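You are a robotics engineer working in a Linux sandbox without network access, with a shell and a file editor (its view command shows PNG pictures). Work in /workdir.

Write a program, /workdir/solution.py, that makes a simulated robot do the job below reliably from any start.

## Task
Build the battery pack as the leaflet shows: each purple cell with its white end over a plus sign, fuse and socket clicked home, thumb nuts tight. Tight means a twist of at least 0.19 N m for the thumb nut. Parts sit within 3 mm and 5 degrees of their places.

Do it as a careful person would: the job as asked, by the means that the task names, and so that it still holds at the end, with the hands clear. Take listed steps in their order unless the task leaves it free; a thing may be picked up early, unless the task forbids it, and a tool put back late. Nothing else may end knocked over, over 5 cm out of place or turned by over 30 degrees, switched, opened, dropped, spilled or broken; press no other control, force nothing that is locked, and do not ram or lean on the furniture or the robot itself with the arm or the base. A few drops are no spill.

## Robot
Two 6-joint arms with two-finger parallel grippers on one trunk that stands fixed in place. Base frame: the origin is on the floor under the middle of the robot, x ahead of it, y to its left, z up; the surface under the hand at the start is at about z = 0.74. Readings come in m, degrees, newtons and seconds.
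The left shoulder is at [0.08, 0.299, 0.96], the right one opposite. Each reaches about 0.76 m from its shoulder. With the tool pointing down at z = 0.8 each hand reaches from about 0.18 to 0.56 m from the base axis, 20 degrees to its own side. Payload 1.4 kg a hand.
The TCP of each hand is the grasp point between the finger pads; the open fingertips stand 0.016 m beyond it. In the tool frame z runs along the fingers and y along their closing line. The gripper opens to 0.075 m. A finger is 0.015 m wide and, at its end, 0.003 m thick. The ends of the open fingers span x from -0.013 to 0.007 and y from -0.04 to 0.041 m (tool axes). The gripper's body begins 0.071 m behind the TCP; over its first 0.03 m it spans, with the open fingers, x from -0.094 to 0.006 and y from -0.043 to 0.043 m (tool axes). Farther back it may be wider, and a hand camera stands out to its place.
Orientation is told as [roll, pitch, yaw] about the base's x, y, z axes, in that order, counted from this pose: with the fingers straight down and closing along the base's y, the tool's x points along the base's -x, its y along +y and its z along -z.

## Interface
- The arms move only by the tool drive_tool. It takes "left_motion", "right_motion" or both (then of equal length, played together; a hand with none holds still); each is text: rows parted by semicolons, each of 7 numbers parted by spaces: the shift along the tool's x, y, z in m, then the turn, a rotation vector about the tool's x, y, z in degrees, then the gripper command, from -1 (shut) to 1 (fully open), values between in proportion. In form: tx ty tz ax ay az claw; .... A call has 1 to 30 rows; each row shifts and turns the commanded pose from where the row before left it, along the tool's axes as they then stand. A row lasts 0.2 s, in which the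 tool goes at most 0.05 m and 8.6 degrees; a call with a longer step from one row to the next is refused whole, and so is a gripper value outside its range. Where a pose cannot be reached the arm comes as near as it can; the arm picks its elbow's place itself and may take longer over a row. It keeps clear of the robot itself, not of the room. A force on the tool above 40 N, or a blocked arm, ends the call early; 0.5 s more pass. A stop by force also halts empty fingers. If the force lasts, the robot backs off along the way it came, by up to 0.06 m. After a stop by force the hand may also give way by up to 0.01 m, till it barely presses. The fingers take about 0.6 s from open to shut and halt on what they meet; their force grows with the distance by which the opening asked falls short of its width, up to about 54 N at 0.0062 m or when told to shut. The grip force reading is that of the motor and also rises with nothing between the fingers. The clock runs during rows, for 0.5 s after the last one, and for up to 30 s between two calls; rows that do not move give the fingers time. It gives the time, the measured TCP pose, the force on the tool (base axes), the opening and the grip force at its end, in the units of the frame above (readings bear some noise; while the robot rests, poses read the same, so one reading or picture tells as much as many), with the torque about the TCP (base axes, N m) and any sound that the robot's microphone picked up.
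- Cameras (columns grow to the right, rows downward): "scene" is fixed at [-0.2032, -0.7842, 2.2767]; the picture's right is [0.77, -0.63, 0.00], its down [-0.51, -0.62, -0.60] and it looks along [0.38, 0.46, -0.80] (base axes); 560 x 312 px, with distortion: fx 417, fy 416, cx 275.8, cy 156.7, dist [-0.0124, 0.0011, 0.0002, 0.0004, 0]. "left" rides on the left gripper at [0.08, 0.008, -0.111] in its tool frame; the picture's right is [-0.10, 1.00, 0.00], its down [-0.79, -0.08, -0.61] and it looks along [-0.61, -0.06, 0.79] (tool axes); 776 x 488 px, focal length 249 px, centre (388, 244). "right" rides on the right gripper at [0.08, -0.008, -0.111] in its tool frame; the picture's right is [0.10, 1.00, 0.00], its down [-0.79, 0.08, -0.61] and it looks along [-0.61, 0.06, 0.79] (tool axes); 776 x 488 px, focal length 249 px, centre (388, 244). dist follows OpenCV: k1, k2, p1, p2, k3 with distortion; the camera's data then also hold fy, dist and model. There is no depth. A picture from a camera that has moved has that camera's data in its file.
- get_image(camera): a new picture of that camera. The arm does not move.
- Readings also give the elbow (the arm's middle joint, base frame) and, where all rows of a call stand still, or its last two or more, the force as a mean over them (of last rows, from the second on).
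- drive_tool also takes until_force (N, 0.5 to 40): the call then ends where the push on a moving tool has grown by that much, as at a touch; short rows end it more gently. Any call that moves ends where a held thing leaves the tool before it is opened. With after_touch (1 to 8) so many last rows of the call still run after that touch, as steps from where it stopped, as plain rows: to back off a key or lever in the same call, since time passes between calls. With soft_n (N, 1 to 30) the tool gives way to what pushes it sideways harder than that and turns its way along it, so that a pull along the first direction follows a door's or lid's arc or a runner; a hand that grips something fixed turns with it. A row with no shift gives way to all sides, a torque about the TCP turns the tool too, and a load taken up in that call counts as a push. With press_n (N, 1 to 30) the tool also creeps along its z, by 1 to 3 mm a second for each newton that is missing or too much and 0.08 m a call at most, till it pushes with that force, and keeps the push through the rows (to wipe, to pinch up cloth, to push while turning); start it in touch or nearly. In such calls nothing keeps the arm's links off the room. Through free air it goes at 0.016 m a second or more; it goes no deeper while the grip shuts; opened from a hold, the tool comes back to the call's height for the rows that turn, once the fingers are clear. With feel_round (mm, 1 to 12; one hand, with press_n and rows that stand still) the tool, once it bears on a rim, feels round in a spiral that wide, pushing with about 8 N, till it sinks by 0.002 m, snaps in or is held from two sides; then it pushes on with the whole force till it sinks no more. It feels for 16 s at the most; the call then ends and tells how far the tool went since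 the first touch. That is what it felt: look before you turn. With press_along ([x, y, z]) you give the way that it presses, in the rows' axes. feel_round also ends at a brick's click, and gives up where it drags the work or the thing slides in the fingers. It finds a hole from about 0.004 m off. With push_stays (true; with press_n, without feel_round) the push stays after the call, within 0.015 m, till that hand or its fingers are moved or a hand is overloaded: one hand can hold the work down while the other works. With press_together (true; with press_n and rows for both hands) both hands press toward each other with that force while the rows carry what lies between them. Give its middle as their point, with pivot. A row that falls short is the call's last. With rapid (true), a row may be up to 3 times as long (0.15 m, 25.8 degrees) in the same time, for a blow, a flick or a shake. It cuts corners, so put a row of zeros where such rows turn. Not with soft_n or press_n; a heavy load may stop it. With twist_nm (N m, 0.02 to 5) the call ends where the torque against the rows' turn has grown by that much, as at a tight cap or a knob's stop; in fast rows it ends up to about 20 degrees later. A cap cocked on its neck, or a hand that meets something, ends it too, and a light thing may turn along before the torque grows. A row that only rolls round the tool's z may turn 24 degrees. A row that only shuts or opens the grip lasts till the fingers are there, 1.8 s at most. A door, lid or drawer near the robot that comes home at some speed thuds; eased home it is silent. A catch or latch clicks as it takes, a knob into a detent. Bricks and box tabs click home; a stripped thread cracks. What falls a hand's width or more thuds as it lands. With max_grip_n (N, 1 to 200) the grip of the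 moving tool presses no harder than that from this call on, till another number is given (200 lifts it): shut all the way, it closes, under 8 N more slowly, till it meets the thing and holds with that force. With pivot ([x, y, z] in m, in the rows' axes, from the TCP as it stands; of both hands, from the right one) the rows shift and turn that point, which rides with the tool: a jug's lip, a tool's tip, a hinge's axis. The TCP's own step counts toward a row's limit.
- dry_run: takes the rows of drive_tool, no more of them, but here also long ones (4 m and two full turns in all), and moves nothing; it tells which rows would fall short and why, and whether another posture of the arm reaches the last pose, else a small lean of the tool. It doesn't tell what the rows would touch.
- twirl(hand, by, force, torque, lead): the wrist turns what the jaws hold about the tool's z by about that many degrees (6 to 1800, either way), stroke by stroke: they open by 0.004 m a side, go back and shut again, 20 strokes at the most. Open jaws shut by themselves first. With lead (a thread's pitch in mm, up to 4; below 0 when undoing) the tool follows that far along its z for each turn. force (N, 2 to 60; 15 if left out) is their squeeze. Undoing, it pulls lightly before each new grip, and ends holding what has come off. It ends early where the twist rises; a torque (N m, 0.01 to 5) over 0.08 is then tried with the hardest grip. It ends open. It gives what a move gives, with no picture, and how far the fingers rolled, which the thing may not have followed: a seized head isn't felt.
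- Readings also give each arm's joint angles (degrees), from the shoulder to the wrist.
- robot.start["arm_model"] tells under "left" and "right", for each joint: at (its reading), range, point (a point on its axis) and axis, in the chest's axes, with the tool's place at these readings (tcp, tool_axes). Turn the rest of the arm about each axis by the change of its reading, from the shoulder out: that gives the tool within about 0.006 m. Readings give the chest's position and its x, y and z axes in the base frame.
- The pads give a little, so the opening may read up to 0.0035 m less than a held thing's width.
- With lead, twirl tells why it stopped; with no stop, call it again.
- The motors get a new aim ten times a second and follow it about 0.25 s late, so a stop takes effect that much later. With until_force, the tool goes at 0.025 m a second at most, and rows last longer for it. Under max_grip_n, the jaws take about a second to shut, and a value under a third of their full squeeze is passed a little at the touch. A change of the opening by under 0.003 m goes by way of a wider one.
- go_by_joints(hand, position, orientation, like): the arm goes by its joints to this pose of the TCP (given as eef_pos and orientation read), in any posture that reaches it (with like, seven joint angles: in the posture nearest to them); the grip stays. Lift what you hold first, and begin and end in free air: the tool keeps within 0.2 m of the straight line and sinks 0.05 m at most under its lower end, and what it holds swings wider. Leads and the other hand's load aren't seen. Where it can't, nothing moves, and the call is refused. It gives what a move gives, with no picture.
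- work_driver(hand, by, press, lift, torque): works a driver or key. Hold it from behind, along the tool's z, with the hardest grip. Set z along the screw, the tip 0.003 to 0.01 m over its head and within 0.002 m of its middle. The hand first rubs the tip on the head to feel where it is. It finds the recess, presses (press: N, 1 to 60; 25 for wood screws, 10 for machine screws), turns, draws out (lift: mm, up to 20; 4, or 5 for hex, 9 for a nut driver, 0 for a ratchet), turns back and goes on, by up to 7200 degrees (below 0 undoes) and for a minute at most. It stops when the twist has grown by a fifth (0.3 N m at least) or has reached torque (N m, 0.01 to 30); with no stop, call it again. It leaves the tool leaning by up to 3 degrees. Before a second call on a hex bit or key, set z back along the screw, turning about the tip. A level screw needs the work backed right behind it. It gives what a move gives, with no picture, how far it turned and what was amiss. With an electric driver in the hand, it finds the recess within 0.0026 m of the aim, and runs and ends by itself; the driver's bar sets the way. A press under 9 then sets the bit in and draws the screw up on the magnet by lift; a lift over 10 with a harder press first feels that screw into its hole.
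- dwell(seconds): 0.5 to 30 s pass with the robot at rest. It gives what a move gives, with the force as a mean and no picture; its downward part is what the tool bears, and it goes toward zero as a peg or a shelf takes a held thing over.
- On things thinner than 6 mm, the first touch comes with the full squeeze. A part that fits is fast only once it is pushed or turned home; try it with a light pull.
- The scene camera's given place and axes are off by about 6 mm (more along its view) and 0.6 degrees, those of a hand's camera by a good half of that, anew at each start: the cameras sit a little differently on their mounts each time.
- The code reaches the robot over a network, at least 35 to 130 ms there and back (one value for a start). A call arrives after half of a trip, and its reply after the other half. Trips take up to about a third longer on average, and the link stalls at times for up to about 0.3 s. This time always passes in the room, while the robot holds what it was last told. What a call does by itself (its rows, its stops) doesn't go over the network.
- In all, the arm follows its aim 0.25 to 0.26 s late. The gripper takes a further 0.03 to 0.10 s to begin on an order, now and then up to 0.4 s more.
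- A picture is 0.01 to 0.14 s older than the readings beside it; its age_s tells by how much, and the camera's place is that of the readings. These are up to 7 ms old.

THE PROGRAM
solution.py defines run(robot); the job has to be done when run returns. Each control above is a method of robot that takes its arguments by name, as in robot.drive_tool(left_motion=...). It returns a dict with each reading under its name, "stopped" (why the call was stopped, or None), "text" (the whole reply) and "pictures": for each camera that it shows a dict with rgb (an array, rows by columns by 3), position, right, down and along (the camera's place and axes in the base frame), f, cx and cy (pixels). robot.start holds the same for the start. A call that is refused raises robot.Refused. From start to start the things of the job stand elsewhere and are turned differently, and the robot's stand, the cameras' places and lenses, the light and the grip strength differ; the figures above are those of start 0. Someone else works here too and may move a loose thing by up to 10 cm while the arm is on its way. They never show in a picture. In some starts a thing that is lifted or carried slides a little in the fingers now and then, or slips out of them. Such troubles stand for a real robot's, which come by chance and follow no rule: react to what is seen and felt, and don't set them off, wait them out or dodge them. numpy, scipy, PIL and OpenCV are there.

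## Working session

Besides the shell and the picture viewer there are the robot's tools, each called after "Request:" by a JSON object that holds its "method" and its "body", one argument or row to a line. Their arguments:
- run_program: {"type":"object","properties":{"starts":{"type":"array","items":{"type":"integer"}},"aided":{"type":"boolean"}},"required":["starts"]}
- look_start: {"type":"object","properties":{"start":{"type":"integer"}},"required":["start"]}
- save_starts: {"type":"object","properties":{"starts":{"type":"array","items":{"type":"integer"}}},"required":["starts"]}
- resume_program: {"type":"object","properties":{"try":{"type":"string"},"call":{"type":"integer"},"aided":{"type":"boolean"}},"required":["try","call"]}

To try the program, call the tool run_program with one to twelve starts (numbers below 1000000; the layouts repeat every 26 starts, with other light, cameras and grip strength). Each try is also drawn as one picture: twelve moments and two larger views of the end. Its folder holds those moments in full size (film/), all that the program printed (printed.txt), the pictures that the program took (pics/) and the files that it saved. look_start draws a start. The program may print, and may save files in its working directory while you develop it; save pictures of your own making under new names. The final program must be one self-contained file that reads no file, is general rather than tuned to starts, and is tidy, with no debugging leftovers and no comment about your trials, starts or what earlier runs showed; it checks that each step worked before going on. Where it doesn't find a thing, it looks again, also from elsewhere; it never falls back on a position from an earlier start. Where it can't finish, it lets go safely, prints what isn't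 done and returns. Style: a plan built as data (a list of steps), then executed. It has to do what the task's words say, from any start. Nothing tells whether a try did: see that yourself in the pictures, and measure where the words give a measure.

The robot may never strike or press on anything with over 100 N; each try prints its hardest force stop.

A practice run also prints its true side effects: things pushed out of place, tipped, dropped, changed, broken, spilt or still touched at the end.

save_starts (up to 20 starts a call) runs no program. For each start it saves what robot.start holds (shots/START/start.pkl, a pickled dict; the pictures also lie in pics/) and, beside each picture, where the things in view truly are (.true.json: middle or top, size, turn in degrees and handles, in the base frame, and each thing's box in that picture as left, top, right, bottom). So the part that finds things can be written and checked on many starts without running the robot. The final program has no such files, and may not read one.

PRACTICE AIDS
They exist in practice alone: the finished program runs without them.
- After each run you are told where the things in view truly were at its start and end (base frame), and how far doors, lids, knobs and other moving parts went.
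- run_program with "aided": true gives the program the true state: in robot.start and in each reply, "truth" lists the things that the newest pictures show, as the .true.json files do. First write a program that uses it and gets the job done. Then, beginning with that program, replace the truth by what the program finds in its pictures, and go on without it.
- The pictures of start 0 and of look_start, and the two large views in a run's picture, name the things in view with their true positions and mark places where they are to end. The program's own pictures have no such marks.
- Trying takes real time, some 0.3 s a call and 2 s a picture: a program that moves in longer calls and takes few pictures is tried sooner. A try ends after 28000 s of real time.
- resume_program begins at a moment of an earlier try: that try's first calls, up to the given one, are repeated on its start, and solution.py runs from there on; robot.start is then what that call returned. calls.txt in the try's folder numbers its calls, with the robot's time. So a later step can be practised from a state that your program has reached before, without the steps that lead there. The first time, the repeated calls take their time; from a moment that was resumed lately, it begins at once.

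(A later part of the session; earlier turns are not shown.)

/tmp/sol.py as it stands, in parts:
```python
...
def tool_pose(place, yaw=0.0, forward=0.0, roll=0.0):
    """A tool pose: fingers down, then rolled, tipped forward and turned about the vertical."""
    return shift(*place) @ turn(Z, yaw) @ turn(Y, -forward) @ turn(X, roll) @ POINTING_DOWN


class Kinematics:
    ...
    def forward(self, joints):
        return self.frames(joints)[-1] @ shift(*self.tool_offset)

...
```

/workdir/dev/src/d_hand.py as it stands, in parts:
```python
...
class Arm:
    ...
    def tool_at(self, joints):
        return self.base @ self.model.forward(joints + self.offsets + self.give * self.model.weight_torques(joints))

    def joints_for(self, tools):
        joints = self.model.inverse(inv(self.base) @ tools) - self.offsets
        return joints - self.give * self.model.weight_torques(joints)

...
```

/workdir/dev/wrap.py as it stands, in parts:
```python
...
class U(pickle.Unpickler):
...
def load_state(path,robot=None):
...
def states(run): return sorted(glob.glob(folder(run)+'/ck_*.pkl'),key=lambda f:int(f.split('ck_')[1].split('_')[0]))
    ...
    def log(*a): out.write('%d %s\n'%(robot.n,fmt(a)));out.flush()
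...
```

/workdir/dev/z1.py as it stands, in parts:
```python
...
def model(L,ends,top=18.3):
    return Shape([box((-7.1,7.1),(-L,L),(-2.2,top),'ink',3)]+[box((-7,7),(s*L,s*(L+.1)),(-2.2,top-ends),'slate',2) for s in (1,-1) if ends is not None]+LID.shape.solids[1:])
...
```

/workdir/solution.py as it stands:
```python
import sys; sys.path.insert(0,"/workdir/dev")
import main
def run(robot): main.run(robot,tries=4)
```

View /workdir/v/a.png

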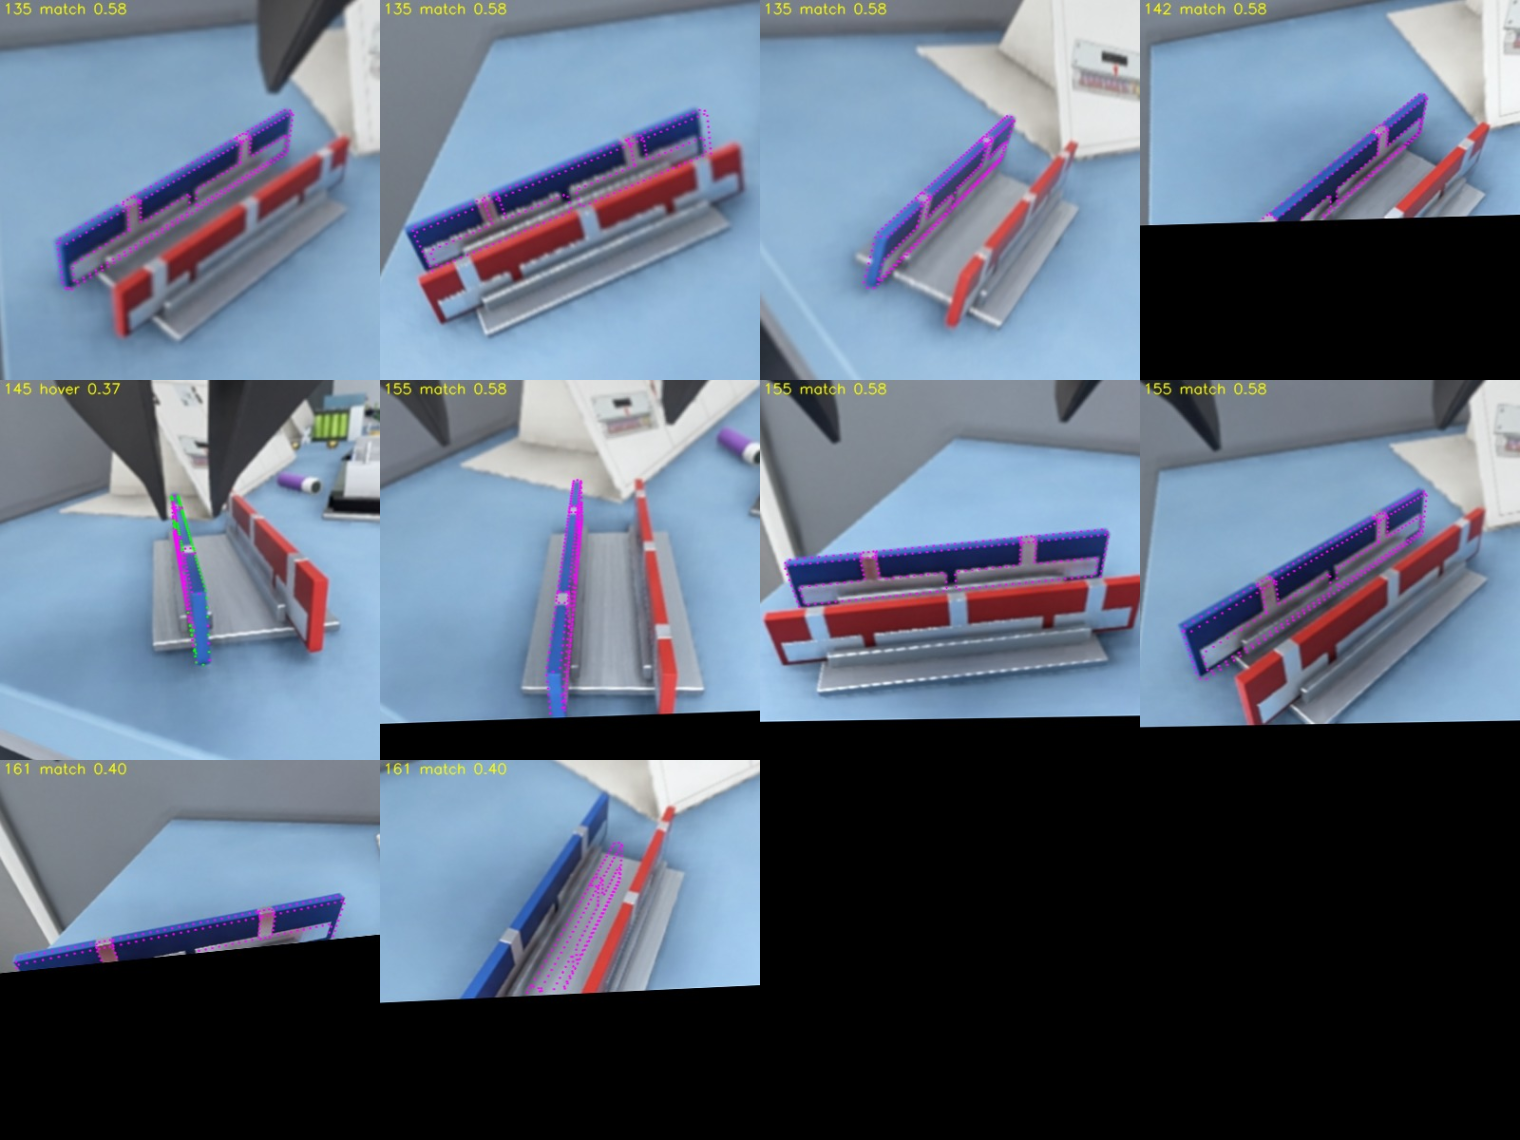

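```bash
cd /workdir/dev; cat > z7.py <<'E'
from gv import *
for d in sorted(glob.glob('/workdir/runs/03[01]_start*')):
    w=load_state(states(d)[0]);L=rec.log(d);T=[(t['name'],np.array(t['centre'])*1e3-[0,0,740]) for t in L[0][2]['truth']];P=[]
    for t in w.scene.things:
        if t.kind in(CELL,NUT,FUSE,SOCKET,BOARD):
            q=min((p for n,p in T if t.kind.name in n),key=lambda p:np.linalg.norm(p-t.place),default=None)
            if q is not None and np.linalg.norm(q-t.place)<30: P.append(np.r_[q,t.place-q])
    P=np.array(P);A=np.c_[np.ones(len(P)),P[:,0]-250,P[:,1]];co=np.linalg.lstsq(A,P[:,3:5],rcond=None)[0];o=[]
    for a in w.arms:
        J=a.joints_for(np.array([tool_pose((280,y*a.sign,30),yaw) for y in (100,300) for yaw in(-60,0,60)]));o.append((a.tool_at(J)-a.model.forward(J))[:,:2,3].mean(0))
    print(d[-10:],'at(250,0)',co[0],'per100x',co[1]*100,'per100y',co[2]*100,'mine-read',*o)
E
python z7.py
```

```text
030_start3 at(250,0) [-7.6  1.6] per100x [0.6 0.5] per100y [-0.7  0.6] mine-read [-5.   8.2] [-3.5 -3.1]
030_start5 at(250,0) [-6.5  0.9] per100x [0.3 0.8] per100y [-0.9  0.8] mine-read [-5.4  5.3] [-2.9 -2.2]
030_start6 at(250,0) [-2.6  1.4] per100x [1.9 0.2] per100y [-0.6  0.8] mine-read [-1.5  5.2] [1.3 0.2]
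030_start7 at(250,0) [-6.8 -2.7] per100x [ 1.  -1.9] per100y [1.9 0.6] mine-read [ 0.1 -1.4] [-6.5 -9.3]
030_start8 at(250,0) [ 1.5 -2.3] per100x [ 0.5 -0.4] per100y [0.7 0.8] mine-read [ 3.9 -1.4] [ 1.8 -4.9]
030_start9 at(250,0) [-5.5 -5.1] per100x [ 0.2 -2.7] per100y [3.2 0.6] mine-read [ 2.8 -4.3] [ -8.  -15.2]
031_start0 at(250,0) [8.9 0.6] per100x [ 0.9 -0.1] per100y [0.4 0.7] mine-read [11.5 -0.6] [8.4 2.2]
031_start1 at(250,0) [ 0.6 -1.6] per100x [ 0.6 -2.2] per100y [2.  0.7] mine-read [ 5.8 -2.8] [-0.7 -5.9]
31_start10 at(250,0) [12.8 -3.8] per100x [-2. -3.] per100y [2.7 0.7] mine-read [14.9 -7.4] [ 7.  -6.5]
31_start12 at(250,0) [  8.1 -10.4] per100x [ 0.9 -4.1] per100y [3.9 0.6] mine-read [ 16.3 -16.2] [  4.1 -13.1]
031_start2 at(250,0) [ 0.4 -0.6] per100x [ 0.7 -0. ] per100y [0.8 0.7] mine-read [2.8 1.2] [ 0.4 -2.2]
031_start4 at(250,0) [-6.9  3.6] per100x [0.7 2.3] per100y [-2.3  0.6] mine-read [-9.2 12.3] [1.6 2.8]
```

```bash
cd /workdir; ls; ls dev dev/src; wc -l dev/src/*; cat stub.sh dev/stub.sh 2>/dev/null; cat dev/lg.sh
```

```text
dev
pics
runs
shots
solution.py
start0
v
dev:
__pycache__
b1.py
b2.py
b3.py
ba.py
build.py
c0.py
c2.py
cl.py
d1.py
d2.py
dv.py
e1.py
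ed.py
ffit.py
fit1.py
fit2.py
fixba.py
ftri.py
gr.py
gv.py
h.pkl
h2.pkl
h2.py
hfit.py
j1.py
j2.py
j3.py
jd.pkl
kin.py
lg.sh
lib0.py
look.py
m.py
main.py
me.py
me2.py
mo.py
mont.py
ortho.py
p1.py
p2.py
p3.py
pm.py
q.py
rec.py
resume.json
rp.py
rs.py
s1.py
s2.py
sh.py
src
src_v1
stub.sh
sw.pkl
sweep.py
t1.py
t2.py
t3.py
t4.py
t5.py
t6.py
tf.py
tomo.py
tr.py
tt.py
v5.pkl
wrap.py
x1.py
x2.py
x3.py
x4.py
y1.py
y2.py
y3.py
y4.py
y5.py
y6.py
z1.py
z2.py
z3.py
z4.py
z5.py
z6.py
z7.py

dev/src:
__pycache__
a_geom.py
b_arm.py
c_vision.py
d_hand.py
e_parts.py
f_calib.py
g_scene.py
h_find.py
i_survey.py
j_plan.py
k_handle.py
l_job.py
      0 dev/src/__pycache__
    215 dev/src/a_geom.py
     84 dev/src/b_arm.py
    360 dev/src/c_vision.py
    195 dev/src/d_hand.py
    186 dev/src/e_parts.py
    138 dev/src/f_calib.py
    177 dev/src/g_scene.py
    136 dev/src/h_find.py
    141 dev/src/i_survey.py
    312 dev/src/j_plan.py
    517 dev/src/k_handle.py
    194 dev/src/l_job.py
   2655 total
#!/bin/bash
# stub.sh "args": writes the dev stub
printf 'import sys; sys.path.insert(0,"/workdir/dev")\nimport main\ndef run(robot): main.run(robot,%s)\n' "$1" > /workdir/solution.py
#!/bin/bash
# lg.sh RUN [from] [to] [level]: compact log; level 0 = steps, 1 = + two-space lines, 2 = all
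f=$(ls -d /workdir/runs/$1*| head -1)/log.txt
awk -v a=${2:-0} -v b=${3:-99999} -v l=${4:-1} '{n=$1+0; if ($1 !~ /^[0-9]+$/) {print; next} if (n<a||n>b) next; s=substr($0,length($1)+2); if (l<2 && s ~ /^    / && s !~ /TEXT/) next; if (l<1 && s ~ /^  /) next; print}' $f | sed -E 's/array//g; s/ +/ /g; s/\. / /g; s/\.\]/]/g; s/\[ /[/g; s/-0 /0 /g; s/TEXT (stopped[^|]*)\| \[.stopped[^]]*\]/\1/; s/; the commanded pose[^|]*//; s/stopped in row ([0-9]+) \((.)[a-z]* hand\)/stop r\1\2/; s/the force on the tool changed by as much as was asked/touch/' | cut -c1-${W:-190}wc: dev/src/__pycache__: Is a directory
```

```bash
cd /workdir/dev; cat src/l_job.py; cat main.py
```

```text
from k_handle import *  # dev

# ---------------------------------------------------------------- the job

TRIES = 12


def build_plan(housing, plus_sides):
    """The leaflet's steps, as the seats to fill in their order."""
    seat = functools.partial(Seat, housing)

    def plate_seat(kind, side, leans, pivot):
        """A plate goes in with one end first, is drawn to the end wall, and then to its side wall."""
        way = np.multiply(((-6, -8, 46, -4.5, 0), (-6, -8, 30.5, -4.5, 0), (-6, 7, 30.5, -4.5, 0), (-6, 5, 14, 0, 0),
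                           (4.5, 3, 14, 0, 0), (3, 2, 5, 0, 0), (1, 1, 0, 0, 0)), (side, 1, 1, 1, 1)).tolist()
        return seat(kind.name, kind, (36.4 * side, 40.45, 23.6), 0, 27, 8, grid(0, (0, 2, 4)), leans, pivot, [way])

    def cell_seat(i):
        """A cell goes in with either end first, is drawn to the plate there, and then laid level."""
        way = ((-5, 0, 44, 0, 12), (-5, 0, 31, 0, 12), (4, 0, 31, 0, 12), (4, 0, 25, 0, 2), (2.5, 0, 17, 0, 0), (0.5, 0, 0, 0, 0))
        drops = np.vstack([grid(0, (2, 4, 6, 8, 10)), grid((-2, 2), (5, 8)), grid((-4, 4), 8.5)])
        return seat("cell %d" % (i + 1), CELL, (0, CELL_YS[i], 16.8), 90 - 90 * plus_sides[i], 32, 23, drops,
                    ways=[np.multiply(way, (side, 1, 1, 1, side)).tolist() for side in (1, -1)])

    return [
        plate_seat(BLUE_PLATE, 1, (0, 3, 6, 9, 12), (-2.6, 0, -16)),
        plate_seat(RED_PLATE, -1, (0, 2.5, 5), (-2.6, 0, 6)),
        *map(cell_seat, (0, 7, 1, 6, 2, 5, 3, 4)),
        seat("bar", BAR, (0, 42.2, 33.4), 0, 15, 6.5, grid(0, (0, 2)), (0, 3, 6, 9), (0, 0, -6.9)),
        seat("fuse", FUSE, (-22.2, -74.4, 25), 0, 11, 6, grid(0, (0, 2, 4, 6)), (0, 3, 6), (0, 0, -10), push=25, snaps=True),
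        seat("socket", SOCKET, (-30.8, -103.75, 23.5), 0, 22, 8, grid(0, (0, 3, 6)), (0, 3), push=25, snaps=True),
        seat("board", BOARD, (18, -94.45, 29.5), 0, 10, 4.5, grid(0, (0, 2)), push=4),
        seat("lid", LID, (0, 0, 49), 0, 17, 6.5, grid(0, (0, 2)), (0, 3, 6, 9), (-27, 0, -6.5)),
        *(seat("thumb nut %d" % (i + 1), NUT, (*stud, 59.3), 0, 8, 4, push=6, thread=6.1)
          for i, stud in enumerate(STUDS[[0, 3, 1, 2]]))]


class Assembler(Handler):
    """Carries out the steps of the plan, checks each, and mends what went wrong."""

    def __init__(self, robot):
        super().__init__(robot)
        self.placed, self.current, self.heard = [], None, 0

    @property
    def clicks(self):
        """The clicks since a part was last taken."""
        return sum(arm.clicks for arm in self.arms) - self.heard

    def loose(self):
        return [thing for thing in self.scene.things if thing.kind.holds and thing not in self.placed]

    def in_the_way(self, thing, reach):
        """The loose things within reach of a thing, the nearest first."""
        gaps = [(thing.distance(apply(other.pose, other.kind.skin[:, :3])).min(), other)
                for other in self.loose() if other is not thing]
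        return [other for gap, other in sorted(gaps, key=lambda pair: pair[0]) if gap < reach]

    def next_move(self, seat):
        """The next move toward filling a seat; it may be one that clears something away. None: look first."""
        things = sorted((thing for thing in self.loose() if thing.kind is seat.kind), key=lambda thing: (
            thing is not self.current, lies_level(thing), np.linalg.norm(thing.place - seat.place)))
        if not things or not things[0].sure:
            self.make_sure(things[0] if things else Thing(seat.kind, seat.pose))
            return None
        things = things[:4 if things[0] is not self.current and lies_level(things[0]) else 1]
        blockers = [other for other in self.in_the_way(things[0], 2.5) if other.place[2] > things[0].place[2] + 4
                    and np.linalg.norm(tipped_by(other.kind, other.pose, other.kind.rests[0])) > 0.08]
        if not blockers:
            try:
                return plan_move(self.scene, self.arms, things, seat)
            except Crowded:
                blockers = self.in_the_way(things[0], 45)
        for blocker in blockers:
            with contextlib.suppress(Trouble):
                return plan_move(self.scene, self.arms, [blocker])
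        things[0].sure = False
        raise Trouble("the %s can't be reached" % seat.kind.name)

    def fetch(self, seat):
        """Gets a part for the seat into a hand, in a grasp with which it can be put in; unless it lies there already."""
        for _ in range(12):
            thing = self.current
            if thing and thing.kind is seat.kind and thing.sure and thing.failures % 2 and seat.holds(thing.pose):
                return thing
            move = self.next_move(seat)
            if move and not move.thing.sure:
                self.make_sure(move.thing)
            elif move:
                self.current, self.heard = move.thing, self.heard + self.clicks
                self.take(move)
                if move.spare is None:
                    return move.thing
                self.put_away(move.spare)
        raise Trouble("no grasp takes the %s to its place" % seat.kind.name)

    def is_seated(self, seat, thing):
        """Looks whether a part sits in its seat: from where the hand is and, in doubt, from several sides."""
        def seen_in_seat(views):
            thing.pose = seat.home(left)
            fit = locate(self.scene, thing, views, 1.2, 2, seat.kind in (CELL, SOCKET), 4, 4)
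            [show("seat %.2f" % fit.score, view, seat.place, 25 + 0.45 * seat.kind.size.max(), [(e, o)]) for view, e, o in zip(views, fit.edges, fit.own)]  # dev
            log("  seat", fit.score, fit.share, "miss", *seat.miss(fit.pose), difference(fit.pose, seat.home(fit.pose)) * [1, 1, 1, 57, 57, 57])  # dev
            thing.pose, thing.score = fit.pose, fit.score
            return fit.score * seat.holds(fit.pose)

        left = thing.pose
        if seen_in_seat([self.sight_housing(self.working)]) > FAIR_SCORE + 0.05:
            return True
        views = self.close_views(thing)
        score, seated = seen_in_seat(views), thing.pose
        if score > FAIR_SCORE + 0.05:
            return True
        thing.pose = left
        thing.sure = self.look_closely(thing, views) > FAIR_SCORE
        log("  seat", thing.score, "miss", *seat.miss(thing.pose), difference(thing.pose, seat.home(thing.pose)) * [1, 1, 1, 57, 57, 57])  # dev
        if score > max(thing.score - 0.08, 0.3):
            thing.pose, thing.score = seated, max(score, FAINT_SCORE + 0.01)
        return seat.holds(thing.pose) and thing.score > FAINT_SCORE

    def bed_in(self, seat, thing):
        """Checks a part that has been left in its seat; presses it if it stands proud or has not clicked home."""
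        for force in (25, 38, None) if seat.snaps else (10, 20, None):
            seated = self.is_seated(seat, thing)
            if self.clicks and (seated or thing.score < FAIR_SCORE) if seat.snaps else seated:
                return
            sideways, height = seat.miss(thing.pose)
            if not force or thing.score < FAINT_SCORE or sideways > 7 or height > seat.entry / 2 + 2:
                raise Trouble("the %s does not sit in its place" % seat.name)
            self.press(thing, force)

    def tighten(self, seat, nut):
        """Screws a nut down till it is tight, and checks that it has come down on the lid."""
        nut.pose, down = seat.pose, copy.copy(seat)
        down.pose = shift(z=-seat.thread) @ seat.pose
        for _ in range(3):
            torque = self.screw_down(nut, nut.place[2] - down.pose[2, 3])
            if self.is_seated(down, nut) and torque > TIGHT_NM:
                return
            if down.miss(nut.pose)[0] > 5.5 or nut.score < FAINT_SCORE:
                raise Trouble("the %s has come off its stud" % seat.name)
        raise Stuck("the %s does not get tight" % seat.name)

    def recover(self):
        """After a trouble: puts away what the hand still holds, or notes where it fell."""
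        if self.current:
            self.current.failures += 1
        if self.load and self.load.arm.gap > 0.8:
            try:
                self.back_off(self.load.arm)
                self.put_away()
            except Trouble:
                self.touch_down()
        if self.load:
            thing = self.load.thing
            self.let_go(min(self.load.arm.gap + 9, FULL_GAP))
            thing.pose, thing.score, thing.sure = pose(thing.place * [1, 1, 0]) @ thing.kind.rests[0], 0.0, False

    def fill(self, seat):
        """Does one step of the plan."""
        self.current = None
        for _ in range(TRIES):
            try:
                thing = self.fetch(seat)
                if self.load:
                    self.insert(seat)
                self.bed_in(seat, thing)
                if seat.thread:
                    self.tighten(seat, thing)
                if seat.kind not in (NUT, *PLATES):
                    thing.pose = seat.home(thing.pose)
                self.placed.append(thing)
                return
            except (Trouble, ValueError) as trouble:
                print("%s: %s" % (seat.name, trouble))
                log("TROUBLE", trouble if isinstance(trouble, Trouble) else __import__("traceback").format_exc())  # dev
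                self.recover()
        raise Stuck("the %s could not be put in" % seat.name)


def run(robot):
    assembler, plan = Assembler(robot), None
    try:
        plus_sides = assembler.survey()
        plan = build_plan(assembler.housing.pose, plus_sides)
        for seat in plan:
            assembler.fill(seat)
        print("The battery pack is built.")
    except (Trouble, Stuck, ValueError) as reason:
        undone = ", ".join(seat.name for seat in plan[len(assembler.placed):]) if plan else "all steps"
        print("Stopped, as %s. Not done: %s." % (reason, undone))
    with contextlib.suppress(Trouble, ValueError):
        assembler.recover()
        assembler.park()
"""dev runner: the job with checkpoints, truth in the log, and resuming"""
from s2 import *
from l_job import *
def truth(R,kind,near):
    key={'lid':'lid','bar':'bar','blue plate':'plate','red plate':'plate'}.get(kind.name,kind.name)
    T=[(np.array(t['centre'])*1e3-[0,0,740],t.get('yaw'),t.get('tilt')) for t in (R.truth or []) if key in t['name']]
    return min(T,key=lambda t:np.linalg.norm(t[0]-near),default=None)
def start(robot):
    n=0;path=None
    if robot.start['clock']>1:
        R=json.load(open('/workdir/dev/resume.json'));path=min(list(R)[::-1],key=lambda f:round(abs(R[f]-robot.start["clock"]),1));n=int(path.split('ck_')[1].split('_')[0])
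    robot=Recorder(robot,n);install(robot)
    mf=open('meas.pkl','wb')
    def meas(w,seat,fit,view):
        L=w.load;H=inv(w.housing.pose);E=inv(L.arm.error);now=E@L.pose;t=truth(robot,seat.kind,now[:3,3])
        pickle.dump(dict(n=robot.n,name=seat.name,side=L.arm.side,now=H@now,fit=H@E@fit.pose,taken=H@E@L.arm.tool@inv(L.taken),tool=H@E@L.arm.tool,truth=t,score=fit.score,H=w.housing.pose,err=L.arm.error),mf);mf.flush()
    a_geom.HOOKS['meas']=meas
    if not path: w=Assembler(robot);w.plus=w.survey();w.views=None;log('plus',w.plus);return w
    w=load_state(path,robot);w.__class__=Assembler
    for k,v in dict(farthest=w.scene.corner[0]+300,placed=[],current=None,searches=0,heard=0,plus=PLUS_SIDES).items(): w.__dict__.setdefault(k,v)
    for t in w.scene.things: t.__dict__.setdefault('failures',0);t.__dict__.setdefault('sure',t.score>.75 and t.kind not in(FUSE,SOCKET,BOARD))
    for a in w.arms:
        a.robot=robot;a.read(robot.start)
        if 'goal' not in a.__dict__: a.goal,a.drag,a.lag=a.aim,np.zeros(6),np.zeros(6)
    return w
def run(robot,skip=(),last=99,tries=4):
    import l_job;l_job.TRIES=tries;stuck=0
    w=start(robot);R=w.arms[0].robot
    try:
        plan=[s for s in build_plan(w.housing.pose,w.plus)]
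        w.step=getattr(w,'step',0)
        while w.step<min(len(plan),last):
            seat=plan[w.step]
            if w.step not in skip:
                checkpoint(w,seat.name)
                try: w.fill(seat)
                except Stuck as e:
                    log('STUCK',e);print('STUCK',e);stuck+=1
                    if stuck>2 or w.step<2: break
                log('truth',truth(R,seat.kind,seat.place),'seat',seat.place)
            w.step+=1
        w.park();print('done')
    except Exception: log(traceback.format_exc());print(traceback.format_exc()[-300:])
    checkpoint(w,'end');import resource;log('mem',resource.getrusage(0).ru_maxrss//1000)
```

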